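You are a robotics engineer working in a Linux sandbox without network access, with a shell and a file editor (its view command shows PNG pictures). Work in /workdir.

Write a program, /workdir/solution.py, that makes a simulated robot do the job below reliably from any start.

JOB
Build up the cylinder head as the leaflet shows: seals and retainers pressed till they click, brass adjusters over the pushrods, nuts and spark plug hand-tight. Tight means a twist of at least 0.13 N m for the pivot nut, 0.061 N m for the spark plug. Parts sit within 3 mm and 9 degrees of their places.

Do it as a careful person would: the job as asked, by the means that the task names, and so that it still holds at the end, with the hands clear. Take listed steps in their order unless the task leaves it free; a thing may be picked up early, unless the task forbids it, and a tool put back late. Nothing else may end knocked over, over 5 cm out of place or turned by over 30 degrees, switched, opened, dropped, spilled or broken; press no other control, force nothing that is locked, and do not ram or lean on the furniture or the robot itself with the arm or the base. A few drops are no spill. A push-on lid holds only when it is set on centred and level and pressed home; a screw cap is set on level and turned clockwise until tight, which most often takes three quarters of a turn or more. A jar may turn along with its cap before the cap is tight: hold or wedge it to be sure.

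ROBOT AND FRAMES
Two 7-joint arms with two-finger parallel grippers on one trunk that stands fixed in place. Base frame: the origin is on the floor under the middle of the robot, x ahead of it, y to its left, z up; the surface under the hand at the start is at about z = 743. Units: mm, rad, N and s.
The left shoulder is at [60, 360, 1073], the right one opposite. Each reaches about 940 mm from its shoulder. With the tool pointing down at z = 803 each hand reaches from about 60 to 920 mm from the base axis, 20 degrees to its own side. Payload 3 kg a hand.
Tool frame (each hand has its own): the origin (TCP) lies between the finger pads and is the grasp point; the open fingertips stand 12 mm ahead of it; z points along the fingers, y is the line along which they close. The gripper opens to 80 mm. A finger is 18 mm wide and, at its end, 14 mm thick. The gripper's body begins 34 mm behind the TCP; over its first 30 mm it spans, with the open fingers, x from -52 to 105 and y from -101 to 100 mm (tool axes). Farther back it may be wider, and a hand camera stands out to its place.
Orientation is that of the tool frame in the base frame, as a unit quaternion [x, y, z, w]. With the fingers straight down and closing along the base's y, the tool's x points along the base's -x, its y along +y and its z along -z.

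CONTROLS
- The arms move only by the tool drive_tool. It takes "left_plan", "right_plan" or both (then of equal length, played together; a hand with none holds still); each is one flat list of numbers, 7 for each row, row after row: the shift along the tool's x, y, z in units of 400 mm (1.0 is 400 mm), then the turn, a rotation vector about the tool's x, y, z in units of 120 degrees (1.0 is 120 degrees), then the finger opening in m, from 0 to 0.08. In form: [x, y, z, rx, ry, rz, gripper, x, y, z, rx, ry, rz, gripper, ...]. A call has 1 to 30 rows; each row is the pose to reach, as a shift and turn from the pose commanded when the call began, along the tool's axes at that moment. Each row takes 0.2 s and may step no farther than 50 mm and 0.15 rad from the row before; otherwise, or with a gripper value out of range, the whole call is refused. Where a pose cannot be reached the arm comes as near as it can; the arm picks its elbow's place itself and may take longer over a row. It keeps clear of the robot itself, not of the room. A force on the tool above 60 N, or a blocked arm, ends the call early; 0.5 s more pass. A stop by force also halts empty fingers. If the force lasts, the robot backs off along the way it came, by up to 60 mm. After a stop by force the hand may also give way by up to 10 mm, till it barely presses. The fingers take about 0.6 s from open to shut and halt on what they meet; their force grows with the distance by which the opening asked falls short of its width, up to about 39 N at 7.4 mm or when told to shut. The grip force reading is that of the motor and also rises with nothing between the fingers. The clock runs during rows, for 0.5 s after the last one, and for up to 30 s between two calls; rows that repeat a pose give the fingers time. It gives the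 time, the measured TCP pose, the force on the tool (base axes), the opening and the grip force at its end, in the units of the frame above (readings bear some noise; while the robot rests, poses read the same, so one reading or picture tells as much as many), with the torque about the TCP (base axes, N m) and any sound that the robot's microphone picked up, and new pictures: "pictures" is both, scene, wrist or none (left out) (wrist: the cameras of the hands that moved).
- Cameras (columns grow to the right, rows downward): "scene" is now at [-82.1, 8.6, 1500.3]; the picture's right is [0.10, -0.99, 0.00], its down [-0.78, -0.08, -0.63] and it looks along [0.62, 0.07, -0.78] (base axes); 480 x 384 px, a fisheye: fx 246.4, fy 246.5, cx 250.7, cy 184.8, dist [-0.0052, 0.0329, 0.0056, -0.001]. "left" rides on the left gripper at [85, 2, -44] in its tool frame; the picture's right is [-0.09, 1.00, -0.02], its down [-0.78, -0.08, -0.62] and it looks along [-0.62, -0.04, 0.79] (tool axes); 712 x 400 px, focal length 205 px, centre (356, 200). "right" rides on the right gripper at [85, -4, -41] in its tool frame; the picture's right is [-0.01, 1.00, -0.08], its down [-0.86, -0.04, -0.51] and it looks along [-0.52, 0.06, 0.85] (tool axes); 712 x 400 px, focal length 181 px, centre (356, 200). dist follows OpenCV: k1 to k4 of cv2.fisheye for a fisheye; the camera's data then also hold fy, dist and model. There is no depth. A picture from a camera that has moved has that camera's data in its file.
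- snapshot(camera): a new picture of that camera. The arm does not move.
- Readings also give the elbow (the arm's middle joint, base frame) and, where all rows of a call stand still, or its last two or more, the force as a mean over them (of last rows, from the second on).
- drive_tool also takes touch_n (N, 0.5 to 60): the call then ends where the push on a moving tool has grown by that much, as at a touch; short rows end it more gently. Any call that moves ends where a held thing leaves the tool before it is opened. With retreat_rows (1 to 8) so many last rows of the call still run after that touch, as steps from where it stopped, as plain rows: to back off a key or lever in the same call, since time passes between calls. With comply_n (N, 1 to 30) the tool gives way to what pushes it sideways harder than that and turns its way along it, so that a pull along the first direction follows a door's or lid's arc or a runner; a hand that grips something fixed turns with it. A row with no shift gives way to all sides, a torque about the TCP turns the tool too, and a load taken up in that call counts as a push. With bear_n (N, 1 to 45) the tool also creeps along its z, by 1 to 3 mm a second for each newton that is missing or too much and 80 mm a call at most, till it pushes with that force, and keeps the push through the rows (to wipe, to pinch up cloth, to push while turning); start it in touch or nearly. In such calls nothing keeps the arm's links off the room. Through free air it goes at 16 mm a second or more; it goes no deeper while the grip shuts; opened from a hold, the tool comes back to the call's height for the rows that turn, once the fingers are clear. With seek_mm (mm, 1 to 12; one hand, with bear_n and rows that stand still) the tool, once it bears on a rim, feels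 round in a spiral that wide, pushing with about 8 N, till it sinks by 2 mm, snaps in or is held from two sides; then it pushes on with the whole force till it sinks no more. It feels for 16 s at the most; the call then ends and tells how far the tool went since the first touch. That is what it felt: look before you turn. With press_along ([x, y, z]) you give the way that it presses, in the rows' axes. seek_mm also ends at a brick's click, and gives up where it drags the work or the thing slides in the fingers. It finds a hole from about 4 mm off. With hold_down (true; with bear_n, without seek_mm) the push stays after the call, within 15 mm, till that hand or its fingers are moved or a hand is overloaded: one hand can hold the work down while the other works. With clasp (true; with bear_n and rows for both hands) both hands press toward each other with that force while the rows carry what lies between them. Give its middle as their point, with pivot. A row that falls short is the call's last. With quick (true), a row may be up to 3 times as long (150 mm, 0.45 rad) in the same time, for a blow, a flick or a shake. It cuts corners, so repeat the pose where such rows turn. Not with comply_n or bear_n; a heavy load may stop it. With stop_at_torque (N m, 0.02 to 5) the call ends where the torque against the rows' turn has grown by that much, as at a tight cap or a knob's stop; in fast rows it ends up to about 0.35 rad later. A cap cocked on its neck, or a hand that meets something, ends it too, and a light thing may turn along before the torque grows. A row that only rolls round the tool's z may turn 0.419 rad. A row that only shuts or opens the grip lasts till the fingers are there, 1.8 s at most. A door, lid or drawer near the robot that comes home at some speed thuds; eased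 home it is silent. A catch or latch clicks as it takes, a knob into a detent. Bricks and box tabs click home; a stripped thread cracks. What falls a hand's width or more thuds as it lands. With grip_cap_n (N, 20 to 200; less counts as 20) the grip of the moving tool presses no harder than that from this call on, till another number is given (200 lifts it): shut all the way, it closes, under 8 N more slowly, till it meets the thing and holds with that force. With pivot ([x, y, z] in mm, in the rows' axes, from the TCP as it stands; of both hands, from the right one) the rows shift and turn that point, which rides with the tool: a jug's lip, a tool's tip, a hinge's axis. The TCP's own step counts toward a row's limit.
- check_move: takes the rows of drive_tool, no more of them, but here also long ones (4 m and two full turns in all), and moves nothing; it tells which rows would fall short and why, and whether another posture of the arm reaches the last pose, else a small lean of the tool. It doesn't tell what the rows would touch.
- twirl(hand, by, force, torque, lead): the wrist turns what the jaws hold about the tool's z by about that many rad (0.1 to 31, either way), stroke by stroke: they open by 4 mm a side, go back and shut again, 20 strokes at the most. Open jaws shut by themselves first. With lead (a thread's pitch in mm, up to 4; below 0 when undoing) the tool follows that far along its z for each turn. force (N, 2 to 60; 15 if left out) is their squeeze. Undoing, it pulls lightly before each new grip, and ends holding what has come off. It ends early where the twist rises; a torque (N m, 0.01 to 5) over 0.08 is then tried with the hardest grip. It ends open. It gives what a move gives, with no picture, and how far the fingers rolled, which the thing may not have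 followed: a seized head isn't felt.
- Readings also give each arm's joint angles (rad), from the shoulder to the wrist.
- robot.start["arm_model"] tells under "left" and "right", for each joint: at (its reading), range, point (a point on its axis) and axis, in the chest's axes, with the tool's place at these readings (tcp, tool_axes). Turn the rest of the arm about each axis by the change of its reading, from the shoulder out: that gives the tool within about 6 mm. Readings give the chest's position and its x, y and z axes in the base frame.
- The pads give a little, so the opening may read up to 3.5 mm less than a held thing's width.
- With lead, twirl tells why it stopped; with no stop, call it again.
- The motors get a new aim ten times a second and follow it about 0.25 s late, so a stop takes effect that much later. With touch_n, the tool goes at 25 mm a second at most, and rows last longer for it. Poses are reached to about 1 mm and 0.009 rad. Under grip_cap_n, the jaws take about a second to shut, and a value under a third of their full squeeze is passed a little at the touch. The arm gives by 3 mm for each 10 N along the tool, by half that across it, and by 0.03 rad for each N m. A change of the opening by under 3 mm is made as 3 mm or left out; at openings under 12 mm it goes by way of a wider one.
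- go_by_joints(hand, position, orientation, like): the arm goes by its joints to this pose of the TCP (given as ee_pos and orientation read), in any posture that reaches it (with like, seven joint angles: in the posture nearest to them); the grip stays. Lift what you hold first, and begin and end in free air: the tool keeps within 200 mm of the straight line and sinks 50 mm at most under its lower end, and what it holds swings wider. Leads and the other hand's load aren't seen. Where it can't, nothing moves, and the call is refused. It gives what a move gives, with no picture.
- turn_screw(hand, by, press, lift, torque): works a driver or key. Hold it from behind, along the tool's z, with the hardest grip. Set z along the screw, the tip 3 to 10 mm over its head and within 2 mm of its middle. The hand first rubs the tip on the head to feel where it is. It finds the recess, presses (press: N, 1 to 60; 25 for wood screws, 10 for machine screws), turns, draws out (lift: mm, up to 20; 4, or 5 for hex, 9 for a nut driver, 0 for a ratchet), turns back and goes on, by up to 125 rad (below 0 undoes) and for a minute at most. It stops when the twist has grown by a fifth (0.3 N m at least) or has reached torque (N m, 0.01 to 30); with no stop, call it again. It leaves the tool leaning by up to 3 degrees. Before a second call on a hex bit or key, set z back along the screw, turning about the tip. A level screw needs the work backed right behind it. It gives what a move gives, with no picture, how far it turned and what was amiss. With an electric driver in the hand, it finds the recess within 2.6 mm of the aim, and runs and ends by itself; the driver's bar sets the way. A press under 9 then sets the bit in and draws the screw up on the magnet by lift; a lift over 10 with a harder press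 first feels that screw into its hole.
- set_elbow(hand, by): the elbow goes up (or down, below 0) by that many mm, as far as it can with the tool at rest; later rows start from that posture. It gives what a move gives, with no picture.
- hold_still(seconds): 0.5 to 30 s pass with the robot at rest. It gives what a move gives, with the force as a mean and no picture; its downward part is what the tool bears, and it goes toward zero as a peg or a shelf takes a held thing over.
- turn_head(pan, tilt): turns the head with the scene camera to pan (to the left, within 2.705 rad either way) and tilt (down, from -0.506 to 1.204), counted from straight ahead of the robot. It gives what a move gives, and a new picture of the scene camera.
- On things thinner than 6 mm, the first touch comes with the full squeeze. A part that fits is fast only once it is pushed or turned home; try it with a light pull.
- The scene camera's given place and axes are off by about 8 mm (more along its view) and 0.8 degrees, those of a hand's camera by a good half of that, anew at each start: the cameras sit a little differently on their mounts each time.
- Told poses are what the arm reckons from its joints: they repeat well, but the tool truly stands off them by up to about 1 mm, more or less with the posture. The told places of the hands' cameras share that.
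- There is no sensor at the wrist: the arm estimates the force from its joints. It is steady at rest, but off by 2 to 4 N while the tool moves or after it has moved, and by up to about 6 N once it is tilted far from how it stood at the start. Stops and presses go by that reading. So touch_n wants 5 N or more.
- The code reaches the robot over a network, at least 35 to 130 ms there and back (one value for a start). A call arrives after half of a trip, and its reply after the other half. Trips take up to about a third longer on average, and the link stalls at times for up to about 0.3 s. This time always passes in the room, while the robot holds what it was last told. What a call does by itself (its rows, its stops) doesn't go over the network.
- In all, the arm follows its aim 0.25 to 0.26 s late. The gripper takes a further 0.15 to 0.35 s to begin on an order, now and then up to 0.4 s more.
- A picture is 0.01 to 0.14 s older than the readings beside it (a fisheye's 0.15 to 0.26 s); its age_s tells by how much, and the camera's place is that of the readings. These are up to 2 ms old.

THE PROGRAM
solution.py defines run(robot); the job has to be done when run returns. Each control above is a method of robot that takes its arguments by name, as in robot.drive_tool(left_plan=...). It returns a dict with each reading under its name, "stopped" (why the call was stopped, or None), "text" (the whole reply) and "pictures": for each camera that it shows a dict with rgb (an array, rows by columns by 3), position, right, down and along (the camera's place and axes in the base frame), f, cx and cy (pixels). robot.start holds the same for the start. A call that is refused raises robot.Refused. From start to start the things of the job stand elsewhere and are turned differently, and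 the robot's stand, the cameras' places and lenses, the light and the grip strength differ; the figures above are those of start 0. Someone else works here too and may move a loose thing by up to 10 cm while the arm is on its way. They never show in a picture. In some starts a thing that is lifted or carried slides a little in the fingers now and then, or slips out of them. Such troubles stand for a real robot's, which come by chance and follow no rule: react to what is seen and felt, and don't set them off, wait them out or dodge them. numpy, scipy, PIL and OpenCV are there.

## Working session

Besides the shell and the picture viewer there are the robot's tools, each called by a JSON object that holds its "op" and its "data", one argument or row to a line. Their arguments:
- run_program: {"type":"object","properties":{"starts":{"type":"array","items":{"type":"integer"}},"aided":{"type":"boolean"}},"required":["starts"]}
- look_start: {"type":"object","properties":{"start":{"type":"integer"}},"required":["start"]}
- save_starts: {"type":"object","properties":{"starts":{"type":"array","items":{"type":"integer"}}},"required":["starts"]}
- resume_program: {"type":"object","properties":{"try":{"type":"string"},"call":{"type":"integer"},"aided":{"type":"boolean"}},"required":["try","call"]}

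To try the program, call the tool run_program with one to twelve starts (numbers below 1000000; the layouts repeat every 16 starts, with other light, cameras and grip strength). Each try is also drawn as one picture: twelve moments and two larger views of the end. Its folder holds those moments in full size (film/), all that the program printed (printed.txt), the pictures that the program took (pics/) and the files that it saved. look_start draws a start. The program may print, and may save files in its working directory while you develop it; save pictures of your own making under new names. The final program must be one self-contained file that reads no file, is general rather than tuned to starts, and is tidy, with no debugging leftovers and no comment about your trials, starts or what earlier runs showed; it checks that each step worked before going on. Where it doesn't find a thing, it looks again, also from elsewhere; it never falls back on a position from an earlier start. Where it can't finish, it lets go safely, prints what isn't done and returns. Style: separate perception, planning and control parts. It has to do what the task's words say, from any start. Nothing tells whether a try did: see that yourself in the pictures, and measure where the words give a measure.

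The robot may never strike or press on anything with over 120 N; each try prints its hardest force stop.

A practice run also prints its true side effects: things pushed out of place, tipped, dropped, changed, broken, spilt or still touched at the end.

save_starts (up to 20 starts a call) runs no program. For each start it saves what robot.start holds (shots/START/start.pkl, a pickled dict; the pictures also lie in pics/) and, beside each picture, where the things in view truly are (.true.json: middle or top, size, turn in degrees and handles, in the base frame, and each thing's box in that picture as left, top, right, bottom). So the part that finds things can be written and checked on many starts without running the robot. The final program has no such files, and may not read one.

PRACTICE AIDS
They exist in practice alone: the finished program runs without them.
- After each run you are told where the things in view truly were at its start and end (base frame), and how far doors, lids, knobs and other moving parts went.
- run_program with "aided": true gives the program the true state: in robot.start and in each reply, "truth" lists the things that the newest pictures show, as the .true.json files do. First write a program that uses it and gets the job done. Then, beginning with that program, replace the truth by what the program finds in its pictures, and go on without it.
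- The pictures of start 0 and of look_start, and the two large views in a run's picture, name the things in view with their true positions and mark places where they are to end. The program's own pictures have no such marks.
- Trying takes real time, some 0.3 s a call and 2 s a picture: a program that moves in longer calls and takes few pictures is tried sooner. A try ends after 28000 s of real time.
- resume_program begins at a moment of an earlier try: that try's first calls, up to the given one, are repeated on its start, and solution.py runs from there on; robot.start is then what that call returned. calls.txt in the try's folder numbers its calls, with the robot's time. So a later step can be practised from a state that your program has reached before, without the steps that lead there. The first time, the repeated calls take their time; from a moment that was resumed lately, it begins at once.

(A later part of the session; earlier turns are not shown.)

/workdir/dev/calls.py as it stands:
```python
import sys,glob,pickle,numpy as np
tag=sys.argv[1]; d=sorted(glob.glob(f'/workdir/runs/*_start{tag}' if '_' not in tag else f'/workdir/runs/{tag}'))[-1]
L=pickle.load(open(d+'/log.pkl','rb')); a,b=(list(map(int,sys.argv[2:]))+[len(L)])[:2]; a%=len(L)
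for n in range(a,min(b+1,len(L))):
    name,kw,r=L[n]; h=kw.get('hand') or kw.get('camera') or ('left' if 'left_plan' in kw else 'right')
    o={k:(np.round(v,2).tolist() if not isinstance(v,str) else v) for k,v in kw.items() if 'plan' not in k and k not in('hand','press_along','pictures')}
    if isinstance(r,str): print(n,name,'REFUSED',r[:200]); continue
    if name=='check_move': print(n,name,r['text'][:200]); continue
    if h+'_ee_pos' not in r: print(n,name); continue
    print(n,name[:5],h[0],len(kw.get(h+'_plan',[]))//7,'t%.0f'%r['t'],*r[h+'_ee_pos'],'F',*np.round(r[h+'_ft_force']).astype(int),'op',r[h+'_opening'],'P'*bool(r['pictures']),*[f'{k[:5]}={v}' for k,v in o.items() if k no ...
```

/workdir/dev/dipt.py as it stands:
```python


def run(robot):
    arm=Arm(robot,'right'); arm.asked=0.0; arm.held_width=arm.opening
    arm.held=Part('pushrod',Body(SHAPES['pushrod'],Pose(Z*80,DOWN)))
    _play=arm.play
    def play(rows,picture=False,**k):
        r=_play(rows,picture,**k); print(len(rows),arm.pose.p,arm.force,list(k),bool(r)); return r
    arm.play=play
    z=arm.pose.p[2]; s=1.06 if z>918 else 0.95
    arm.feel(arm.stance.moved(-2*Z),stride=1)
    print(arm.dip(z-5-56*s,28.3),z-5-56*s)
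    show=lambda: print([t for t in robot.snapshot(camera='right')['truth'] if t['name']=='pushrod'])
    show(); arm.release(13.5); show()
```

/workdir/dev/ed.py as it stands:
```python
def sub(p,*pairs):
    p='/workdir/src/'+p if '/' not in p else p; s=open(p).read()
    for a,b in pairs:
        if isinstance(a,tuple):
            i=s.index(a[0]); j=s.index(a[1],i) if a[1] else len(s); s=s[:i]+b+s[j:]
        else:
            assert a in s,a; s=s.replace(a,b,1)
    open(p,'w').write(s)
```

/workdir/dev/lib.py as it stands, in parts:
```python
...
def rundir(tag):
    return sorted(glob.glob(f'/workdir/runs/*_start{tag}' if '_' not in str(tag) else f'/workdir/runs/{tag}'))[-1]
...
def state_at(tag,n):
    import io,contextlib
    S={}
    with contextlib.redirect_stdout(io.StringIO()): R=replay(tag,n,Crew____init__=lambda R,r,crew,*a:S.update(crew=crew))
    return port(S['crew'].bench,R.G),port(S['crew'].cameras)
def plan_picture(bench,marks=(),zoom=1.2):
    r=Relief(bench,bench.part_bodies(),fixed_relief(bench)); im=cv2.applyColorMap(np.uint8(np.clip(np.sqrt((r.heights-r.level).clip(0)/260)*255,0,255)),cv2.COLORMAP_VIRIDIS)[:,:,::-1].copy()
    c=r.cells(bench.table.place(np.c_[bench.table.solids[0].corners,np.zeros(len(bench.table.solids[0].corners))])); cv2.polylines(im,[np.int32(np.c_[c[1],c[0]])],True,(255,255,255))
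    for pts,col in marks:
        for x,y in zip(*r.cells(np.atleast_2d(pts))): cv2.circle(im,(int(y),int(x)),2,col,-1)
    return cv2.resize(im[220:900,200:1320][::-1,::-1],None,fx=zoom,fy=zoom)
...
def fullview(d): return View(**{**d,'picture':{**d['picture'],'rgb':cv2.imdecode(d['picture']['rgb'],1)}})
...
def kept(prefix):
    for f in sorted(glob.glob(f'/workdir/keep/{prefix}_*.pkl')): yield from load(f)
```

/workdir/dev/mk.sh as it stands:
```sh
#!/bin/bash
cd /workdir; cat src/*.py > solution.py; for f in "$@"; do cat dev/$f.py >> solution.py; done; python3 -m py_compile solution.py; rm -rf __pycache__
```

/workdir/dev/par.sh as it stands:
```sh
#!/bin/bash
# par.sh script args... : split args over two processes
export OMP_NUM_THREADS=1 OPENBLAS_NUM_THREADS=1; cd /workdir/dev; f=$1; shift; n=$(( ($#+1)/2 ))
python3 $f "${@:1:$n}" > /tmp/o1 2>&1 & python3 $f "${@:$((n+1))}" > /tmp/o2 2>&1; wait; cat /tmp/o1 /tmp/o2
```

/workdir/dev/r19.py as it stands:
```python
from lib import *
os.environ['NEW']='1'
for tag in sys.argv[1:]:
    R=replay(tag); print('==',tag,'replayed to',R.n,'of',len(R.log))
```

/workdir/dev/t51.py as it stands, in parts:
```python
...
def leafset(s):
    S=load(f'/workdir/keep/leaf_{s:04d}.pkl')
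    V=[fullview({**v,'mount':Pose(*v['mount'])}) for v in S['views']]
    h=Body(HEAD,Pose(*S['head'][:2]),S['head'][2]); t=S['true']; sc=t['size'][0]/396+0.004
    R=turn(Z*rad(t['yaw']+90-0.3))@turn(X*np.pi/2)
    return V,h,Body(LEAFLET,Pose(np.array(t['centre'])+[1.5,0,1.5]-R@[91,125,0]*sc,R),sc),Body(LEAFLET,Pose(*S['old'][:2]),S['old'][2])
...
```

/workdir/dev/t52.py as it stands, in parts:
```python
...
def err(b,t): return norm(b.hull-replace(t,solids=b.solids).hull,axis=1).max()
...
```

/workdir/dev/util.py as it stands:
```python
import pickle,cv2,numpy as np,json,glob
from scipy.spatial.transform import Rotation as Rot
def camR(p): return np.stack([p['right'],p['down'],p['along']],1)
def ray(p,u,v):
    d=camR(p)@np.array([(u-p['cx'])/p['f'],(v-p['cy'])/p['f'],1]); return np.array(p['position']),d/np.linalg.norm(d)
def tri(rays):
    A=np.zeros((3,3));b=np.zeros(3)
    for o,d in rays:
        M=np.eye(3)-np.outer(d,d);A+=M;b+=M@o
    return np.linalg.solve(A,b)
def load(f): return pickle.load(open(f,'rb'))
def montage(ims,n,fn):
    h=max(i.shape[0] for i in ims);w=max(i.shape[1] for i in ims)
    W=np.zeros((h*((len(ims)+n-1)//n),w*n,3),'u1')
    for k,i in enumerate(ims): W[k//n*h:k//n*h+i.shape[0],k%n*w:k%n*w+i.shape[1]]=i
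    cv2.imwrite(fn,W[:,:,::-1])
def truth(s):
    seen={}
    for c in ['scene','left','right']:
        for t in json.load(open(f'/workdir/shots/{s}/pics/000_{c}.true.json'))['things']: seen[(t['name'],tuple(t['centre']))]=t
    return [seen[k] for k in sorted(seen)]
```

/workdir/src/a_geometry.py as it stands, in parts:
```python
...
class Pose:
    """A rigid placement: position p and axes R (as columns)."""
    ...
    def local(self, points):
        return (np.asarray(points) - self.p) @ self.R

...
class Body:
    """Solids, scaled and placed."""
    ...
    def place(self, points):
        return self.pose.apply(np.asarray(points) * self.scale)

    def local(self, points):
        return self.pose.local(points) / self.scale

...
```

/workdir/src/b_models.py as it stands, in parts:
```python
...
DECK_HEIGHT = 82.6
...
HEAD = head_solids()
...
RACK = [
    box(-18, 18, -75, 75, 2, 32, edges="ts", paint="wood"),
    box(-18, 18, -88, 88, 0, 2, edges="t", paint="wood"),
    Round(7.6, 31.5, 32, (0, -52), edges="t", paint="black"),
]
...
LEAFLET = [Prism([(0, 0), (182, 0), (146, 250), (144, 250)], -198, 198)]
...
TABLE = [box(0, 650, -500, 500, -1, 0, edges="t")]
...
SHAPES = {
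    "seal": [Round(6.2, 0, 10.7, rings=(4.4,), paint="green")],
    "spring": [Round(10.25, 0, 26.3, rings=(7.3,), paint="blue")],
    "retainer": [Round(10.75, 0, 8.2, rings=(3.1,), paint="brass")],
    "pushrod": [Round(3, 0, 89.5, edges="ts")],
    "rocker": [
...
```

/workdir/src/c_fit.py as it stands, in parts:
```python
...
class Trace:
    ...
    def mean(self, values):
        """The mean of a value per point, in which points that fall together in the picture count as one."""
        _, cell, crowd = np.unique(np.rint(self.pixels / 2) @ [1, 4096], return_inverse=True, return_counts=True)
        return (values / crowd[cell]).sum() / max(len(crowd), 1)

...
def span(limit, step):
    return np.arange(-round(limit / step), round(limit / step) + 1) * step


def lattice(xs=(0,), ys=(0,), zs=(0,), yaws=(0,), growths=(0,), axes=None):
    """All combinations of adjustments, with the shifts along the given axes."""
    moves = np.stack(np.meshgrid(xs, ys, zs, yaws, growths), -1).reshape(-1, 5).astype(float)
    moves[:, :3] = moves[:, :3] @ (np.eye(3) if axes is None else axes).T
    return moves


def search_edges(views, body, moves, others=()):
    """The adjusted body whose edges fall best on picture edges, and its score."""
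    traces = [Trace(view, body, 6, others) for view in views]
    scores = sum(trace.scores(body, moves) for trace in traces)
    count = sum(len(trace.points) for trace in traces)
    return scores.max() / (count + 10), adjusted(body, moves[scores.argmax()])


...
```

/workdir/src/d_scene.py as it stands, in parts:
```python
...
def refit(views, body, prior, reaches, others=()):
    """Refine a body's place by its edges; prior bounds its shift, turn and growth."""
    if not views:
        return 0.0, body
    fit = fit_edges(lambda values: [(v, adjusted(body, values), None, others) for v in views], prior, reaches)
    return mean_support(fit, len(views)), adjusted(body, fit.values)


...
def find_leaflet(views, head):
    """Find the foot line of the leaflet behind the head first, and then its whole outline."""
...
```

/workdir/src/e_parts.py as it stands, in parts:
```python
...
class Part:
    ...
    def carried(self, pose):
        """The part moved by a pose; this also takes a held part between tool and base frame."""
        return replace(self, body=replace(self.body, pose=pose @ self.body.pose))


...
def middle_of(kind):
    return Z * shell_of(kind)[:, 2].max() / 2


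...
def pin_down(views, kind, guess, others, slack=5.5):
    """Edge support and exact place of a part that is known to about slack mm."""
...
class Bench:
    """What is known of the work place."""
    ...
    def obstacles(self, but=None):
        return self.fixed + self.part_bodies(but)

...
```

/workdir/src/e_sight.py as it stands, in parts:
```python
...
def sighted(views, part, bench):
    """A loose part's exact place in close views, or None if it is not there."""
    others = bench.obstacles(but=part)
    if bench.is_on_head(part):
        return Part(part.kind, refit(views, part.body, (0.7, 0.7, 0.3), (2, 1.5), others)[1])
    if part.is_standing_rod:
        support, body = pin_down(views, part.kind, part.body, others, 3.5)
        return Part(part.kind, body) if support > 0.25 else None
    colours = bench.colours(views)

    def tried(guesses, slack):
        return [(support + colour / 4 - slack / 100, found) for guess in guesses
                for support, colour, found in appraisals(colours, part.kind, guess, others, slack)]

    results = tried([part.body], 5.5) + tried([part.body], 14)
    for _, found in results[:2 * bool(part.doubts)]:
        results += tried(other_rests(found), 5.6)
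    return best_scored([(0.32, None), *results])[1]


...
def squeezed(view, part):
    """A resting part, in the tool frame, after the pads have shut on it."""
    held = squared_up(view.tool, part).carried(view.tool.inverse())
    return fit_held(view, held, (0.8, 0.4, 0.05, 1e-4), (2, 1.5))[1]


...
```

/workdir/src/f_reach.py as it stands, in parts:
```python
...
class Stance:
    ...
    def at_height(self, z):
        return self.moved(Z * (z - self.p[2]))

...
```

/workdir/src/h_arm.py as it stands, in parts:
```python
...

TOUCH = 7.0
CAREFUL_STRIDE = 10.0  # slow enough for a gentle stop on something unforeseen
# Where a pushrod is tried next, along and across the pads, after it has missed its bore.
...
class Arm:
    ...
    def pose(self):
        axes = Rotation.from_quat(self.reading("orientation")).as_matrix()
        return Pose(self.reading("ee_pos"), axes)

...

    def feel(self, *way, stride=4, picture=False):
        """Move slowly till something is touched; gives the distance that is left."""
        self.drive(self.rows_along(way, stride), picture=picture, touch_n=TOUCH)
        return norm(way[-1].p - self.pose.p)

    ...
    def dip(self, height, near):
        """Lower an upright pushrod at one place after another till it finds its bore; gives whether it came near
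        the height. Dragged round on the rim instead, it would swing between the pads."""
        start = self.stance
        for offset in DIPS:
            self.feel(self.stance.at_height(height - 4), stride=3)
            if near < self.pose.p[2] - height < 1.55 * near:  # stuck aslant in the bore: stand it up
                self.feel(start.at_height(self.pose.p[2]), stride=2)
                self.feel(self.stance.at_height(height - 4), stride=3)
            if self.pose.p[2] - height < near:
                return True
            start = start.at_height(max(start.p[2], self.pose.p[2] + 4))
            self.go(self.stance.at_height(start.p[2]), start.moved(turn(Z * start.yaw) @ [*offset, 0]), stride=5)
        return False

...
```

{"op": "resume_program", "data": {
  "try": "034_start1007",
  "call": 122,
  "aided": true
}}

```text
start 1007: the program ran to its end; ended at 271 s after 7 calls; force stops 0; side effects: the hand isn't clear of vg rod1; picture: runs/042_start1007/film.png
truly, at the start (base frame, mm): valve spring middle [449.0, -63.0, 757.0], turned -173.0 degrees; pushrod middle [641.0, -304.0, 791.0], turned 88.0 degrees; rocker arm middle [453.0, -138.0, 753.0], turned 79.0 degrees; valve spring middle [522.0, 91.0, 757.0], turned -81.0 degrees; pushrod middle [639.0, -352.0, 791.0], turned 88.0 degrees; rocker arm middle [668.0, 57.0, 753.0], turned -156.0 degrees; stem seal middle [410.0, 195.0, 750.0], turned -35.0 degrees; spring retainer middle [471.0, 291.0, 749.0], turned 172.0 degrees; pivot nut middle [395.0, 85.0, 751.0], turned 161.0 degrees; stem seal middle [496.0, -406.0, 750.0], turned 116.0 degrees; spring retainer middle [435.0, -189.0, 749.0], turned 86.0 degrees; pivot nut middle [556.0, 139.0, 751.0], turned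 -17.0 degrees; spark plug middle [449.0, -367.0, 754.0], turned -169.0 degrees
truly, at the end (base frame, mm): valve spring middle [582.0, -100.0, 835.0], turned -171.0 degrees; pushrod middle [641.0, -304.0, 791.0], turned 88.0 degrees; rocker arm middle [453.0, -138.0, 753.0], turned 79.0 degrees; valve spring middle [583.0, -59.0, 835.0], turned -80.0 degrees; pushrod middle [633.0, -60.0, 818.0], turned 85.0 degrees; rocker arm middle [668.0, 57.0, 753.0], turned -156.0 degrees; spring retainer middle [584.0, -59.0, 852.0], turned 171.0 degrees; pivot nut middle [395.0, 85.0, 751.0], turned 161.0 degrees; spring retainer middle [583.0, -101.0, 852.0], turned 85.0 degrees; pivot nut middle [556.0, 139.0, 751.0], turned -17.0 degrees; spark plug middle [449.0, -367.0, 754.0], turned -169.0 degrees; leaflet middle [808.0, -67.0, 875.0], turned -95.0 degrees
2 [633.2 -60.3 911.6] [ 0.8  0.2 -0.3] ['touch_n'] False
22 [633.8 -60.2 908.2] [ 0.8 -0.4 -0.7] ['touch_n'] True
5 [636.5 -60.8 912.7] [ 0.9 -0.9 -2.6] [] False
22 [636.1 -60.2 855. ] [ 0.7 -0.7  1.4] ['touch_n'] True
True 855.5999999999999
[{'name': 'pushrod', 'centre': [641.0, -304.0, 791.0], 'size': [6.0, 6.0, 85.0], 'yaw': 88.0, 'tilt': 1, 'foot_top_z': [748.0, 834.0]}, {'name': 'pushrod', 'centre': [633.0, -60.0, 818.0], 'size': [6.0, 6.0, 85.0], 'yaw': 85.0, 'tilt': 1, 'foot_top_z': [775.0, 860.0]}]
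2 [636.1 -60.2 855. ] [ 0.5 -0.6  1.3] [] False
[{'name': 'pushrod', 'centre': [641.0, -304.0, 791.0], 'size': [6.0, 6.0, 85.0], 'yaw': 88.0, 'tilt': 1, 'foot_top_z': [748.0, 834.0]}, {'name': 'pushrod', 'centre': [633.0, -60.0, 818.0], 'size': [6.0, 6.0, 85.0], 'yaw': 85.0, 'tilt': 0, 'foot_top_z': [775.0, 860.0]}]
```

```bash
cd /workdir/dev && cat > x.py <<'EOF'
from ed import sub
sub('h_arm.py',
("TOUCH = 7.0\n","TOUCH, FIRM_TOUCH = 7.0, 18.0\n"),
("    def feel(self, *way, stride=4, picture=False):","    def feel(self, *way, stride=4, picture=False, touch=TOUCH):"),
("picture=picture, touch_n=TOUCH)","picture=picture, touch_n=touch)"),
("""            if near < self.pose.p[2] - height < 1.55 * near:""","""            if self.pose.p[2] - height > 1.55 * near:  # the countersink may draw it in
                self.feel(self.stance.at_height(height + 1.2 * near), stride=1.5, touch=FIRM_TOUCH)
            if near < self.pose.p[2] - height < 1.55 * near:"""))
EOF
python3 x.py && sed -i "s/show(); arm.release(13.5); show()/show()/" dipt.py && ./mk.sh dipt
```

```text
(no output)
```

{"op": "resume_program", "data": {
  "try": "034_start1005",
  "call": 177,
  "aided": true
}}

```text
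start 1005: the program ran to its end; ended at 451 s after 9 calls; force stops 0; side effects: vg rod1 is still touched; picture: runs/043_start1005/film.png
truly, at the start (base frame, mm): valve spring middle [406.0, 20.0, 752.0], turned -131.0 degrees; pushrod middle [680.0, -87.0, 790.0], turned 104.0 degrees; rocker arm middle [684.0, 42.0, 766.0], turned 86.0 degrees; valve spring middle [418.0, 170.0, 752.0], turned 29.0 degrees; pushrod middle [692.0, -138.0, 790.0], turned 104.0 degrees; rocker arm middle [367.0, 249.0, 747.0], turned -18.0 degrees; spring retainer middle [475.0, 409.0, 742.0], turned -72.0 degrees; pivot nut middle [592.0, -130.0, 745.0], turned 79.0 degrees; stem seal middle [557.0, 421.0, 744.0], turned -20.0 degrees; spring retainer middle [377.0, 361.0, 742.0], turned -19.0 degrees; pivot nut middle [489.0, 41.0, 745.0], turned -116.0 degrees; spark plug middle [447.0, 327.0, 749.0], turned -107.0 degrees
truly, at the end (base frame, mm): valve spring middle [557.0, 133.0, 839.0], turned -131.0 degrees; pushrod middle [680.0, -86.0, 790.0], turned 105.0 degrees; valve spring middle [567.0, 88.0, 839.0], turned 29.0 degrees; pushrod middle [610.0, 145.0, 819.0], turned 118.0 degrees; rocker arm middle [367.0, 249.0, 747.0], turned -18.0 degrees; spring retainer middle [557.0, 132.0, 858.0], turned -72.0 degrees; pivot nut middle [592.0, -130.0, 745.0], turned 79.0 degrees; spring retainer middle [568.0, 87.0, 858.0], turned -19.0 degrees; pivot nut middle [489.0, 41.0, 745.0], turned -116.0 degrees; spark plug middle [447.0, 327.0, 749.0], turned -107.0 degrees; leaflet middle [848.0, 96.0, 861.0], turned -80.0 degrees
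2 [609.1 146.1 920.2] [-0.1 -0.4 -0.2] ['touch_n'] False
24 [609.1 146.3 918.8] [-0.7 -0.1 -0.4] ['touch_n'] True
18 [609.5 146.7 918.7] [-0.6 -0.3 -0.1] ['touch_n'] True
4 [611.5 146.6 922.2] [-0.8 -1.1 -0.9] [] False
25 [613.1 146.5 915.5] [1.1 0.2 0.2] ['touch_n'] True
16 [612.5 146.1 892. ] [-0.9 -0.4  1.6] ['touch_n'] False
2 [611.1 145.5 892.2] [2.1 0.4 0. ] ['touch_n'] False
15 [609.7 145.6 859.6] [ 1.1 -1.   2.3] ['touch_n'] True
True 857.9399999999999
[{'name': 'pushrod', 'centre': [680.0, -86.0, 790.0], 'size': [6.0, 6.0, 95.0], 'yaw': 105.0, 'tilt': 0, 'foot_top_z': [742.0, 837.0]}, {'name': 'pushrod', 'centre': [610.0, 145.0, 819.0], 'size': [6.0, 6.0, 95.0], 'yaw': 118.0, 'tilt': 1, 'foot_top_z': [772.0, 867.0]}]
```

```bash
cd /workdir/dev && sed -n '/def dip/,/def nudge/p' ../src/h_arm.py && cat > t54.py <<'EOF'
from t52 import *
for s in map(int,sys.argv[1:]):
    V,h,t,o=leafset(s); t0=time.time()
    b=find_leaflet(V,h)
    print(s,'%.0f/%.0f'%(err(b,t),err(o,t)),end=' | ',flush=True)
print('%.1fs'%(time.time()-t0))
EOF
timeout 560 ./par.sh t54.py $(ls ../keep/leaf_*.pkl | sed 's/.*leaf_0*//; s/.pkl//')
```

```text
    def dip(self, height, near):
        """Lower an upright pushrod at one place after another till it finds its bore; gives whether it came near
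        the height. Dragged round on the rim instead, it would swing between the pads."""
        start = self.stance
        for offset in DIPS:
            self.feel(self.stance.at_height(height - 4), stride=3)
            if self.pose.p[2] - height > 1.55 * near:  # the countersink may draw it in
                self.feel(self.stance.at_height(height + 1.2 * near), stride=1.5, touch=FIRM_TOUCH)
            if near < self.pose.p[2] - height < 1.55 * near:  # stuck aslant in the bore: stand it up
                self.feel(start.at_height(self.pose.p[2]), stride=2)
                self.feel(self.stance.at_height(height - 4), stride=3)
            if self.pose.p[2] - height < near:
                return True
            start = start.at_height(max(start.p[2], self.pose.p[2] + 4))
            self.go(self.stance.at_height(start.p[2]), start.moved(turn(Z * start.yaw) @ [*offset, 0]), stride=5)
        return False

    def nudge(self, start, end):
53 5/5 | 76 4/4 | 81 2/2 | 83 2/2 | 85 2/2 | 97 4/4 | 98 6/6 | 99 2/2 | 100 2/2 | 101 5/5 | 102 3/3 | 103 2/2 | 104 2/3 | 105 4/4 | 106 6/6 | 107 6/6 | 108 3/3 | 109 2/2 | 110 1/1 | 111 3/3 | 112 3/3 | 113 2/2 | 115 2/2 | 116 2/2 | 3.8s
117 1/1 | 118 3/3 | 119 4/4 | 120 2/2 | 121 4/4 | 122 3/3 | 123 4/4 | 124 4/4 | 125 4/4 | 126 2/2 | 127 2/2 | 128 3/3 | 129 2/2 | 130 6/6 | 131 2/2 | 132 1/1 | 133 2/2 | 134 3/3 | 135 3/3 | 136 3/3 | 137 5/2 | 1005 6/6 | 1007 7/53 | 3.8s
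```

```bash
cd /workdir/dev && cat > t55.py <<'EOF'
from lib import *
def B(S,t): return Body(S,Pose(t[0],t[1]),t[2])
def cases():
    for e in kept('rodpick'):
        if not e['true2'] or e['true2']['name']!='pushrod': continue
        e['V']=[fullview({**v,'mount':Pose(*v['mount'])}) for v in e['views']]
        e['others']=[B(S,t) for S,t in zip((HEAD,RACK,LEAFLET),e['fixed'])]
        yield e
if __name__=='__main__':
    rows=[]
    for e in cases():
        tool=e['V'][0].tool; t=np.array(e['true2']['centre']); rack=e['others'][1]
        x=lambda b: (tool.R.T@(b.place(middle_of('pushrod'))-t))
        r=[x(B(SHAPES['pushrod'],e[k]))[0] for k in ('before','seen','refit','held')]+[x(B(SHAPES['pushrod'],e['held']))[2]]
        rows.append(r); print(e['tag'],e['n'],*['%+.1f'%v for v in r],'tilt',e['true2']['tilt'],'rack',np.round(rack.local(t),1))
    print(np.median(rows,0),np.std(np.clip(rows,-5,5),0))
EOF
python3 t55.py
```

```text
Traceback (most recent call last):
  File "/workdir/dev/t55.py", line 11, in <module>
    for e in cases():
             ~~~~~^^
  File "/workdir/dev/t55.py", line 4, in cases
    for e in kept('rodpick'):
             ~~~~^^^^^^^^^^^
  File "/workdir/dev/lib.py", line 119, in kept
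    for f in sorted(glob.glob(f'/workdir/keep/{prefix}_*.pkl')): yield from load(f)
                                                                            ~~~~^^^
  File "/workdir/dev/util.py", line 11, in load
    def load(f): return pickle.load(open(f,'rb'))
                        ~~~~~~~~~~~^^^^^^^^^^^^^^
ModuleNotFoundError: No module named 'old'
```

```bash
cd /workdir/dev && rm ../keep/rodpick_02[234]* && python3 t55.py
```

```text
025_start111 192 -0.4 +0.2 -0.1 +0.1 +0.2 tilt 1 rack [ 1.5 54.5 47.7]
025_start111 201 -0.5 +0.2 -0.1 +0.1 -0.0 tilt 1 rack [ 1.   5.  47.7]
025_start98 189 -1.1 -0.5 -0.6 -0.3 -0.3 tilt 0 rack [-1.1 55.5 48.2]
025_start98 221 -0.8 -2.6 -3.1 -3.1 -0.2 tilt 0 rack [-1.3  5.7 48.2]
025_start99 192 -0.1 +0.2 -0.0 -0.6 -0.5 tilt 1 rack [ 0.1 54.  48.5]
025_start99 201 -0.3 -0.2 -0.4 -0.3 +0.0 tilt 1 rack [ 0.3  5.  48.5]
030_start128 144 -0.5 +0.1 -0.1 +0.0 +0.8 tilt 0 rack [ 0.   4.5 48. ]
030_start128 156 +0.3 +1.0 +0.8 +1.4 +0.0 tilt 0 rack [ 0.1 54.6 48. ]
030_start129 113 -0.5 +0.1 -0.0 +0.4 -0.2 tilt 0 rack [-0.2  5.1 47.8]
030_start129 162 -0.2 -0.1 -0.3 +0.2 +0.4 tilt 0 rack [ 0.1 55.5 47.8]
030_start130 156 -0.6 +0.2 +0.5 +0.7 -0.1 tilt 0 rack [ 0.6  5.4 48.2]
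030_start130 185 +0.4 +1.1 +0.6 +0.9 -0.1 tilt 0 rack [ 0.8 55.2 48.2]
030_start131 114 -0.6 -0.6 -0.5 -0.3 -0.5 tilt 1 rack [ 0.7 55.  47.9]
030_start131 122 +0.2 -0.3 -0.3 -0.1 -0.4 tilt 1 rack [ 1.   5.9 47.9]
030_start132 139 -0.5 +0.8 +0.6 -0.1 -0.2 tilt 1 rack [ 1.3  5.2 48. ]
030_start132 150 -0.8 +1.0 +0.3 +0.3 -0.6 tilt 1 rack [ 3.1 79.1 48. ]
030_start133 115 -0.9 -0.2 -0.6 -0.6 -0.4 tilt 1 rack [ 0.7 54.2 48.3]
030_start133 169 +0.3 +1.0 +0.7 -0.0 +0.3 tilt 1 rack [ 1.5  5.1 49.3]
030_start134 179 +0.3 +0.4 +0.4 +0.6 -0.3 tilt 1 rack [ 2.  55.8 47.9]
030_start134 193 -0.2 -0.4 -0.1 +0.2 -0.5 tilt 1 rack [ 1.7  4.9 47.9]
030_start135 141 -0.5 +0.6 +0.6 +1.2 -0.1 tilt 0 rack [-0.4  4.7 48.6]
030_start135 155 -0.1 +1.0 +0.8 +0.1 +0.0 tilt 0 rack [ 0.2 55.3 48.6]
030_start136 149 -0.1 -1.8 -1.7 -1.4 -1.6 tilt 1 rack [ 0.8  6.  48.6]
030_start136 161 -0.1 +0.5 +0.4 +0.8 -1.1 tilt 1 rack [ 0.8 55.8 48.6]
030_start137 148 +0.4 +0.6 +1.0 +0.6 -0.8 tilt 0 rack [-0.4  4.5 48.5]
030_start137 166 +0.0 -0.7 -0.6 -0.6 -0.3 tilt 0 rack [-11.6  82.1  48.5]
035_start1005 46 -0.6 +0.7 +1.2 +0.6 +1.3 tilt 0 rack [ 0.5  4.1 49.3]
035_start1005 66 +0.8 +2.2 +1.6 +1.8 +0.5 tilt 0 rack [ 0.9 53.7 49.3]
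035_start1007 117 +0.1 +0.9 +0.2 +0.3 -0.3 tilt 1 rack [ 2.3  4.9 47.9]
035_start1007 129 +0.1 +0.6 +0.2 +0.2 -0.3 tilt 1 rack [ 2.7 55.6 47.9]
[-0.189  0.204  0.067  0.174 -0.202] [0.439 0.876 0.872 0.875 0.526]
```

```bash
cd /workdir/dev && cat > x.py <<'EOF'
from ed import sub
sub('e_sight.py',
("""    if part.is_standing_rod:
        support, body = pin_down(views, part.kind, part.body, others, 3.5)
""","""    if part.is_standing_rod:  # its distance is known better than one view can tell
        _, body = search_edges(views, part.body, lattice(ys=span(3.5, 0.35), axes=views[0].tool.R), others)
        support, body = refit(views, body, (0.3, 0.3, 0.4), (2, 1.5), others)
"""))
EOF
python3 x.py; cat > t56.py <<'EOF'
from t55 import *
rows=[]
for e in cases():
    V=e['V']; tool=V[0].tool; t=np.array(e['true2']['centre']); h=e['others'][0]
    bench=Bench(*e['others'],Body(TABLE,Pose(h.place([-280,0,-DECK_HEIGHT]),h.pose.R)))
    x=lambda b: (tool.R.T@(b.place(middle_of('pushrod'))-t))
    p=Part('pushrod',B(SHAPES['pushrod'],e['before'])); s=sighted(V[:1],p,bench)
    if s is None: print(e['tag'],e['n'],'LOST'); continue
    sup=refit(V[:1],s.body,(.01,.01,.01),(1.5,),bench.obstacles())[0]
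    r=refit(V[:2],s.body,(1,1,0.8),(2,1.5),bench.obstacles())[1]; q=squeezed(V[-1],Part('pushrod',r)).carried(V[-1].tool).body
    rows.append([x(s.body)[0],x(r)[0],x(q)[0],x(q)[2],x(s.body)[1]-x(B(SHAPES['pushrod'],e['seen']))[1],sup])
rows=np.array(rows); print(np.mean(rows,0),np.std(rows,0),rows.min(0),rows.max(0),sep='\n')
EOF
python3 t56.py
```

```text
[-0.096 -0.106 -0.004 -0.126  0.008  0.614]
[0.433 0.508 0.501 0.57  0.046 0.132]
[-1.025 -1.555 -0.998 -1.505 -0.102  0.347]
[0.634 0.899 0.866 0.892 0.178 0.831]
```

```bash
cd /workdir && dev/mk.sh rec && awk 'length>120' src/*.py | wc -l; python3 -m pyflakes solution.py 2>/dev/null | head; timeout 500 dev/par.sh r19.py 030_start135 030_start137 | cut -c1-200 | tail -8
```

```text
0
pushrod: a move fell short (None)
pushrod: a move fell short (None)
pushrod: a move fell short (None)
pushrod: a move fell short (None)
pushrod: a move fell short (None)
Stopped: Impasse('the pushrod could not be fitted')
Not done: pushrod, pushrod, rocker, rocker, nut, nut, plug
== 030_start137 replayed to 205 of 360
```

```bash
cd /workdir && cut -c1-160 /tmp/o1 | head -8; echo; cut -c1-160 /tmp/o2 | head -5; cat runs/030_start137/printed.txt
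```

```text
== 030_start135 replayed to 9 of 285

pushrod: the nut is not where it was
pushrod: a move fell short (None)
pushrod: a move fell short (None)
pushrod: a move fell short (None)
pushrod: a move fell short (None)
pushrod: the nut is not where it was
pushrod: the pushrod is not where it was
The cylinder head is built up.
```

{"op": "run_program", "data": {
  "starts": [138,139,140,141,142,143,153,144],
  "aided": true
}}

```text
start 138: the program ran to its end; ended at 1093 s after 272 calls; force stops 0; side effects: none; picture: runs/044_start138/film.png
truly, at the start (base frame, mm): valve spring middle [379.0, -89.0, 753.0], turned 72.0 degrees; pushrod middle [598.0, -303.0, 789.0], turned 88.0 degrees; rocker arm middle [459.0, -263.0, 749.0], turned -141.0 degrees; valve spring middle [615.0, 33.0, 753.0], turned 166.0 degrees; pushrod middle [598.0, -378.0, 789.0], turned 86.0 degrees; rocker arm middle [360.0, -318.0, 749.0], turned 5.0 degrees; stem seal middle [457.0, 106.0, 745.0], turned 79.0 degrees; spring retainer middle [537.0, 129.0, 744.0], turned -72.0 degrees; pivot nut middle [556.0, -483.0, 746.0], turned 42.0 degrees; stem seal middle [459.0, 39.0, 745.0], turned -96.0 degrees; spring retainer middle [469.0, -481.0, 744.0], turned 131.0 degrees; pivot nut middle [520.0, 256.0, 746.0], turned 7.0 degrees; spark plug middle [651.0, -459.0, 750.0], turned -36.0 degrees; leaflet middle [797.0, -134.0, 872.0], turned -91.0 degrees
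truly, at the end (base frame, mm): valve spring middle [554.0, -81.0, 835.0], turned 41.0 degrees; pushrod middle [602.0, -129.0, 817.0], turned 83.0 degrees; rocker arm middle [579.0, -83.0, 868.0], turned -94.0 degrees; valve spring middle [551.0, -124.0, 835.0], turned -94.0 degrees; pushrod middle [605.0, -85.0, 817.0], turned 75.0 degrees; rocker arm middle [577.0, -126.0, 868.0], turned -94.0 degrees; spring retainer middle [550.0, -125.0, 853.0], turned -72.0 degrees; pivot nut middle [580.0, -83.0, 877.0], turned 180.0 degrees; spring retainer middle [554.0, -81.0, 853.0], turned 130.0 degrees; pivot nut middle [576.0, -127.0, 877.0], turned 165.0 degrees; spark plug middle [572.0, -180.0, 844.0], turned -162.0 degrees
seal: the seal is not where it was
The cylinder head is built up.

start 139: the program ran to its end; ended at 1189 s after 303 calls; force stops 0; side effects: none; picture: runs/044_start139/film.png
truly, at the start (base frame, mm): valve spring middle [538.0, 556.0, 749.0], turned 17.0 degrees; pushrod middle [723.0, 7.0, 786.0], turned 100.0 degrees; rocker arm middle [678.0, -43.0, 745.0], turned -157.0 degrees; valve spring middle [577.0, 323.0, 749.0], turned -177.0 degrees; pushrod middle [740.0, -68.0, 786.0], turned 100.0 degrees; rocker arm middle [511.0, 85.0, 745.0], turned 64.0 degrees; stem seal middle [456.0, 507.0, 741.0], turned 72.0 degrees; spring retainer middle [525.0, 408.0, 740.0], turned 169.0 degrees; pivot nut middle [675.0, 328.0, 742.0], turned -15.0 degrees; stem seal middle [496.0, -40.0, 741.0], turned -102.0 degrees; spring retainer middle [546.0, -62.0, 740.0], turned -117.0 degrees; pivot nut middle [498.0, 212.0, 742.0], turned 137.0 degrees; spark plug middle [837.0, -96.0, 746.0], turned 81.0 degrees
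truly, at the end (base frame, mm): valve spring middle [633.0, 166.0, 835.0], turned 17.0 degrees; pushrod middle [678.0, 220.0, 815.0], turned 99.0 degrees; rocker arm middle [650.0, 215.0, 869.0], turned -81.0 degrees; valve spring middle [623.0, 211.0, 835.0], turned -136.0 degrees; pushrod middle [685.0, 174.0, 815.0], turned 99.0 degrees; rocker arm middle [658.0, 169.0, 869.0], turned -80.0 degrees; spring retainer middle [624.0, 211.0, 854.0], turned 169.0 degrees; pivot nut middle [658.0, 170.0, 878.0], turned 35.0 degrees; spring retainer middle [632.0, 166.0, 854.0], turned -117.0 degrees; pivot nut middle [650.0, 215.0, 878.0], turned 94.0 degrees; spark plug middle [668.0, 115.0, 844.0], turned 164.0 degrees; top tool cabinet drawer middle [80.0, -777.0, 848.0], slid to 0.0 (shut 0.0, open 375.0)
truly, parts that move: top tool cabinet drawer slides from 0 (shut) to 375 (open) mm: 0 at the start, 0 to 0 on the way, 0 at the end
rocker: the rocker slipped out of the fingers
the nut has slid in the fingers
The cylinder head is built up.

start 140: the program ran to its end; ended at 610 s after 206 calls; force stops 0; side effects: none; picture: runs/044_start140/film.png
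truly, at the start (base frame, mm): valve spring middle [567.0, 314.0, 747.0], turned 8.0 degrees; pushrod middle [778.0, -191.0, 784.0], turned 86.0 degrees; rocker arm middle [599.0, 3.0, 742.0], turned -74.0 degrees; valve spring middle [549.0, 115.0, 747.0], turned -170.0 degrees; pushrod middle [774.0, -243.0, 784.0], turned 86.0 degrees; rocker arm middle [626.0, -221.0, 742.0], turned -86.0 degrees; stem seal middle [719.0, 263.0, 738.0], turned 167.0 degrees; spring retainer middle [533.0, -258.0, 737.0], turned -56.0 degrees; pivot nut middle [600.0, 123.0, 739.0], turned 150.0 degrees; stem seal middle [594.0, 211.0, 738.0], turned -60.0 degrees; spring retainer middle [792.0, 403.0, 737.0], turned 117.0 degrees; pivot nut middle [764.0, -352.0, 739.0], turned -60.0 degrees; spark plug middle [518.0, -132.0, 743.0], turned -178.0 degrees
truly, at the end (base frame, mm): valve spring middle [726.0, 9.0, 833.0], turned 9.0 degrees; pushrod middle [783.0, 51.0, 814.0], turned 97.0 degrees; rocker arm middle [599.0, 3.0, 742.0], turned -74.0 degrees; valve spring middle [729.0, 55.0, 833.0], turned -170.0 degrees; rocker arm middle [626.0, -221.0, 742.0], turned -86.0 degrees; spring retainer middle [725.0, 9.0, 852.0], turned -52.0 degrees; pivot nut middle [600.0, 123.0, 739.0], turned 150.0 degrees; spring retainer middle [729.0, 56.0, 852.0], turned 117.0 degrees; pivot nut middle [764.0, -352.0, 739.0], turned -60.0 degrees; spark plug middle [518.0, -132.0, 743.0], turned -178.0 degrees
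pushrod: the pushrod slipped out of the fingers
pushrod: it lies where the hands cannot get at it
pushrod: it lies where the hands cannot get at it
pushrod: it lies where the hands cannot get at it
pushrod: it lies where the hands cannot get at it
pushrod: it lies where the hands cannot get at it
pushrod: it lies where the hands cannot get at it
Stopped: Impasse('the pushrod could not be fitted')
Not done: pushrod, rocker, rocker, nut, nut, plug

start 141: the program ran to its end; ended at 1119 s after 291 calls; force stops 0; side effects: none; picture: runs/044_start141/film.png
truly, at the start (base frame, mm): valve spring middle [406.0, 20.0, 752.0], turned -131.0 degrees; pushrod middle [680.0, -87.0, 790.0], turned 104.0 degrees; rocker arm middle [684.0, 42.0, 766.0], turned 86.0 degrees; valve spring middle [418.0, 170.0, 752.0], turned 29.0 degrees; pushrod middle [692.0, -138.0, 790.0], turned 104.0 degrees; rocker arm middle [367.0, 249.0, 747.0], turned -18.0 degrees; spring retainer middle [475.0, 409.0, 742.0], turned -72.0 degrees; pivot nut middle [592.0, -130.0, 745.0], turned 79.0 degrees; stem seal middle [557.0, 421.0, 744.0], turned -20.0 degrees; spring retainer middle [377.0, 361.0, 742.0], turned -19.0 degrees; pivot nut middle [489.0, 41.0, 745.0], turned -116.0 degrees; spark plug middle [447.0, 327.0, 749.0], turned -107.0 degrees; leaflet middle [848.0, 96.0, 861.0], turned -80.0 degrees
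truly, at the end (base frame, mm): valve spring middle [568.0, 86.0, 839.0], turned -131.0 degrees; pushrod middle [621.0, 100.0, 819.0], turned 115.0 degrees; rocker arm middle [594.0, 94.0, 874.0], turned -76.0 degrees; valve spring middle [557.0, 133.0, 839.0], turned 29.0 degrees; rocker arm middle [583.0, 139.0, 874.0], turned -76.0 degrees; spring retainer middle [568.0, 87.0, 858.0], turned -72.0 degrees; pivot nut middle [595.0, 94.0, 883.0], turned -157.0 degrees; spring retainer middle [557.0, 132.0, 858.0], turned -19.0 degrees; pivot nut middle [584.0, 139.0, 883.0], turned -36.0 degrees; spark plug middle [608.0, 38.0, 848.0], turned -21.0 degrees
seal: the seal slipped out of the fingers
rocker: the rocker lies another way
rocker: the rocker lies another way
The cylinder head is built up.

start 142: the program ran to its end; ended at 1133 s after 283 calls; force stops 0; side effects: none; picture: runs/044_start142/film.png
truly, at the start (base frame, mm): valve spring middle [389.0, -141.0, 761.0], turned 105.0 degrees; pushrod middle [592.0, -333.0, 799.0], turned 78.0 degrees; rocker arm middle [522.0, 241.0, 757.0], turned 119.0 degrees; valve spring middle [470.0, 96.0, 761.0], turned -150.0 degrees; pushrod middle [576.0, -411.0, 799.0], turned 80.0 degrees; rocker arm middle [417.0, -265.0, 757.0], turned -90.0 degrees; stem seal middle [666.0, -323.0, 753.0], turned -69.0 degrees; spring retainer middle [573.0, 17.0, 752.0], turned 104.0 degrees; pivot nut middle [450.0, -459.0, 754.0], turned -50.0 degrees; stem seal middle [434.0, -108.0, 753.0], turned -27.0 degrees; spring retainer middle [582.0, 94.0, 752.0], turned 24.0 degrees; pivot nut middle [459.0, 209.0, 754.0], turned -73.0 degrees; spark plug middle [645.0, -454.0, 758.0],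 turned -146.0 degrees; leaflet middle [841.0, -99.0, 878.0], turned -97.0 degrees
truly, at the end (base frame, mm): valve spring middle [559.0, -109.0, 848.0], turned 105.0 degrees; pushrod middle [605.0, -165.0, 829.0], turned 77.0 degrees; rocker arm middle [580.0, -160.0, 883.0], turned -100.0 degrees; valve spring middle [551.0, -155.0, 848.0], turned -150.0 degrees; rocker arm middle [586.0, -114.0, 883.0], turned -100.0 degrees; spring retainer middle [552.0, -155.0, 867.0], turned 154.0 degrees; pivot nut middle [587.0, -114.0, 892.0], turned 15.0 degrees; spring retainer middle [560.0, -109.0, 867.0], turned 25.0 degrees; pivot nut middle [579.0, -159.0, 892.0], turned -42.0 degrees; spark plug middle [569.0, -216.0, 857.0], turned -164.0 degrees
The cylinder head is built up.

start 143: the program ran to its end; ended at 1063 s after 272 calls; force stops 0; side effects: none; picture: runs/044_start143/film.png
truly, at the start (base frame, mm): valve spring middle [449.0, -63.0, 757.0], turned -173.0 degrees; pushrod middle [641.0, -304.0, 791.0], turned 88.0 degrees; rocker arm middle [453.0, -138.0, 753.0], turned 79.0 degrees; valve spring middle [522.0, 91.0, 757.0], turned -81.0 degrees; pushrod middle [639.0, -352.0, 791.0], turned 88.0 degrees; rocker arm middle [668.0, 57.0, 753.0], turned -156.0 degrees; stem seal middle [410.0, 195.0, 750.0], turned -35.0 degrees; spring retainer middle [471.0, 291.0, 749.0], turned 172.0 degrees; pivot nut middle [395.0, 85.0, 751.0], turned 161.0 degrees; stem seal middle [496.0, -406.0, 750.0], turned 116.0 degrees; spring retainer middle [435.0, -189.0, 749.0], turned 86.0 degrees; pivot nut middle [556.0, 139.0, 751.0], turned -17.0 degrees; spark plug middle [449.0, -367.0, 754.0], turned -169.0 degrees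; leaflet middle [808.0, -67.0, 875.0], turned -95.0 degrees
truly, at the end (base frame, mm): valve spring middle [583.0, -100.0, 835.0], turned -172.0 degrees; rocker arm middle [610.0, -60.0, 867.0], turned -92.0 degrees; valve spring middle [584.0, -58.0, 835.0], turned -81.0 degrees; pushrod middle [632.0, -102.0, 818.0], turned 86.0 degrees; rocker arm middle [606.0, -101.0, 867.0], turned -92.0 degrees; spring retainer middle [584.0, -59.0, 852.0], turned 171.0 degrees; pivot nut middle [607.0, -101.0, 875.0], turned -33.0 degrees; spring retainer middle [583.0, -101.0, 852.0], turned 85.0 degrees; pivot nut middle [609.0, -60.0, 875.0], turned 147.0 degrees; spark plug middle [605.0, -153.0, 844.0], turned 127.0 degrees
rocker: the rocker is not where it was
The cylinder head is built up.

start 153: the program ran to its end; ended at 1222 s after 318 calls; force stops 0; side effects: none; picture: runs/044_start153/film.png
truly, at the start (base frame, mm): valve spring middle [438.0, 129.0, 746.0], turned -169.0 degrees; pushrod middle [674.0, -55.0, 780.0], turned 92.0 degrees; rocker arm middle [423.0, 361.0, 742.0], turned 176.0 degrees; valve spring middle [395.0, 213.0, 746.0], turned 61.0 degrees; pushrod middle [703.0, -125.0, 780.0], turned 104.0 degrees; rocker arm middle [565.0, -117.0, 742.0], turned 44.0 degrees; stem seal middle [424.0, 67.0, 739.0], turned -8.0 degrees; spring retainer middle [745.0, -38.0, 738.0], turned -103.0 degrees; stem seal middle [469.0, 479.0, 739.0], turned -57.0 degrees; spring retainer middle [449.0, 9.0, 738.0], turned 160.0 degrees; spark plug middle [490.0, -115.0, 744.0], turned -34.0 degrees; leaflet middle [846.0, 92.0, 859.0], turned -77.0 degrees
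truly, at the end (base frame, mm): valve spring middle [568.0, 141.0, 825.0], turned -169.0 degrees; pushrod middle [626.0, 113.0, 807.0], turned 94.0 degrees; rocker arm middle [593.0, 147.0, 856.0], turned -76.0 degrees; valve spring middle [578.0, 101.0, 825.0], turned 61.0 degrees; pushrod middle [616.0, 153.0, 807.0], turned 109.0 degrees; rocker arm middle [603.0, 108.0, 856.0], turned -76.0 degrees; spring retainer middle [568.0, 141.0, 842.0], turned -83.0 degrees; pivot nut middle [592.0, 148.0, 864.0], turned 83.0 degrees; spring retainer middle [579.0, 101.0, 842.0], turned 160.0 degrees; pivot nut middle [603.0, 107.0, 864.0], turned 112.0 degrees; spark plug middle [615.0, 57.0, 833.0], turned 23.0 degrees
The cylinder head is built up.

start 144: the program ran to its end; ended at 1141 s after 270 calls; force stops 0; side effects: none; picture: runs/044_start144/film.png
truly, at the start (base frame, mm): valve spring middle [592.0, 136.0, 757.0], turned -175.0 degrees; pushrod middle [610.0, -399.0, 792.0], turned 81.0 degrees; rocker arm middle [459.0, -198.0, 752.0], turned -168.0 degrees; valve spring middle [583.0, 79.0, 757.0], turned 162.0 degrees; pushrod middle [602.0, -448.0, 792.0], turned 81.0 degrees; rocker arm middle [489.0, -491.0, 752.0], turned 91.0 degrees; stem seal middle [685.0, -46.0, 749.0], turned -167.0 degrees; spring retainer middle [410.0, -453.0, 748.0], turned 67.0 degrees; pivot nut middle [487.0, -112.0, 750.0], turned -60.0 degrees; stem seal middle [438.0, -243.0, 749.0], turned 70.0 degrees; spring retainer middle [642.0, 17.0, 748.0], turned -92.0 degrees; pivot nut middle [684.0, -13.0, 750.0], turned -133.0 degrees; spark plug middle [393.0, -371.0, 754.0], turned 16.0 degrees; leaflet middle [824.0, -259.0,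 868.0], turned -91.0 degrees
truly, at the end (base frame, mm): valve spring middle [585.0, -148.0, 838.0], turned 155.0 degrees; pushrod middle [629.0, -199.0, 820.0], turned 82.0 degrees; rocker arm middle [602.0, -196.0, 871.0], turned -97.0 degrees; valve spring middle [577.0, -191.0, 838.0], turned -168.0 degrees; pushrod middle [636.0, -156.0, 820.0], turned 81.0 degrees; rocker arm middle [611.0, -153.0, 871.0], turned -99.0 degrees; stem seal middle [577.0, -191.0, 834.0], turned -97.0 degrees; spring retainer middle [577.0, -191.0, 856.0], turned 76.0 degrees; pivot nut middle [603.0, -196.0, 879.0], turned -109.0 degrees; stem seal middle [585.0, -148.0, 834.0], turned 60.0 degrees; spring retainer middle [585.0, -148.0, 856.0], turned -92.0 degrees; pivot nut middle [610.0, -152.0, 879.0], turned -167.0 degrees; spark plug middle [594.0, -248.0, 847.0], turned -161.0 degrees
retainer: the retainer is not where it was
The cylinder head is built up.
```

```bash
cd /workdir/dev && export OMP_NUM_THREADS=1 OPENBLAS_NUM_THREADS=1; cat > t57.py <<'EOF'
from lib import *
tag=sys.argv[1]; L=load(rundir(tag)+'/log.pkl'); last=None
for n,e in enumerate(L):
    if isinstance(e[2],str): continue
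    for t in e[2].get('truth',[]):
        if t['name']=='pushrod' and t['tilt']>5 and t!=last: print(n,t); last=t; first=n
b,c=state_at(tag,int(sys.argv[2]))
pickle.dump((b,c),open('/tmp/s140.pkl','wb'))
for p in b.loose:
    if p.kind=='pushrod': print(p.middle,b.head.local(p.body.place([[0,0,0],[0,0,89.5]])),p.uprightness)
print(b.head.pose.p,b.head.scale,b.head.local(b.leaflet.pose.p),b.head.local(b.rack.pose.p))
cv2.imwrite('/workdir/v/a.png',plan_picture(b,zoom=0.8)[:,:,::-1])
EOF
python3 calls.py 044_start140 118 140 | cut -c1-110; python3 t57.py 044_start140 140
```

```text
118 drive r 2 t326 777.3 -191.9 827.1 F 0 -2 0 op 5.2 P   
119 drive r 16 t329 782.5 50.0 936.8 F 0 -2 1 op 5.2    
120 drive r 6 t331 783.6 50.0 922.3 F 1 -3 1 op 5.2 P   
121 drive r 3 t332 783.5 50.0 920.0 F 1 -2 1 op 5.2    
122 drive r 24 t338 783.3 50.9 856.5 F 0 -2 6 op 5.2    
123 drive r 1 t339 783.4 50.8 856.5 F -1 -1 3 op 5.2    
124 drive r 2 t340 783.9 50.2 856.1 F 1 0 0 op 14.1    
125 drive r 5 t341 784.2 50.1 908.6 F 0 -2 0 op 14.1    
126 drive r 7 t343 723.1 16.3 907.0 F 1 -1 0 op 50.0 P   
127 drive r 10 t348 549.0 -165.6 982.8 F 2 -1 1 op 79.9 P   
128 drive r 9 t351 786.6 -212.5 1053.2 F 4 -3 0 op 79.9 P   
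129 drive r 15 t354 728.9 -33.0 1053.4 F 1 -1 -1 op 79.9 P   
130 drive r 9 t357 655.3 37.7 983.3 F 2 -1 -1 op 79.9 P   
131 drive r 9 t359 579.3 93.3 983.0 F 2 -3 1 op 79.9 P   
132 drive r 8 t361 624.9 149.8 983.0 F 0 -2 -1 op 79.9 P   
133 drive r 19 t366 329.8 -540.4 1109.2 F -1 1 1 op 79.9    
134 set_e r 0 t367 330.5 -540.0 1109.9 F -1 1 0 op 79.9  by=250   
135 drive l 10 t370 593.3 431.7 983.0 F 0 0 0 op 79.9 P   
136 drive l 8 t372 795.2 439.6 1052.5 F -1 -1 -1 op 79.9 P   
137 drive l 15 t376 789.8 239.1 1053.4 F 0 -1 0 op 79.9 P   
138 drive l 9 t378 667.2 216.6 983.4 F 0 0 1 op 79.9 P   
139 drive l 9 t380 584.1 172.9 983.1 F 1 1 0 op 79.9 P   
140 drive l 8 t383 666.0 56.7 982.4 F 0 0 -1 op 79.9 P   
95 {'name': 'pushrod', 'centre': [864.0, 76.0, 735.0], 'size': [6.0, 6.0, 95.0], 'yaw': 167.0, 'tilt': 90, 'foot_top_z': [731.0, 740.0]}
96 {'name': 'pushrod', 'centre': [857.0, 78.0, 735.0], 'size': [6.0, 6.0, 95.0], 'yaw': -13.0, 'tilt': 90, 'foot_top_z': [731.0, 739.0]}
[754.689  30.191 820.448] 1.0599358251529158 [134.158 114.56  -82.347] [  36.898 -261.179  -82.546]
```

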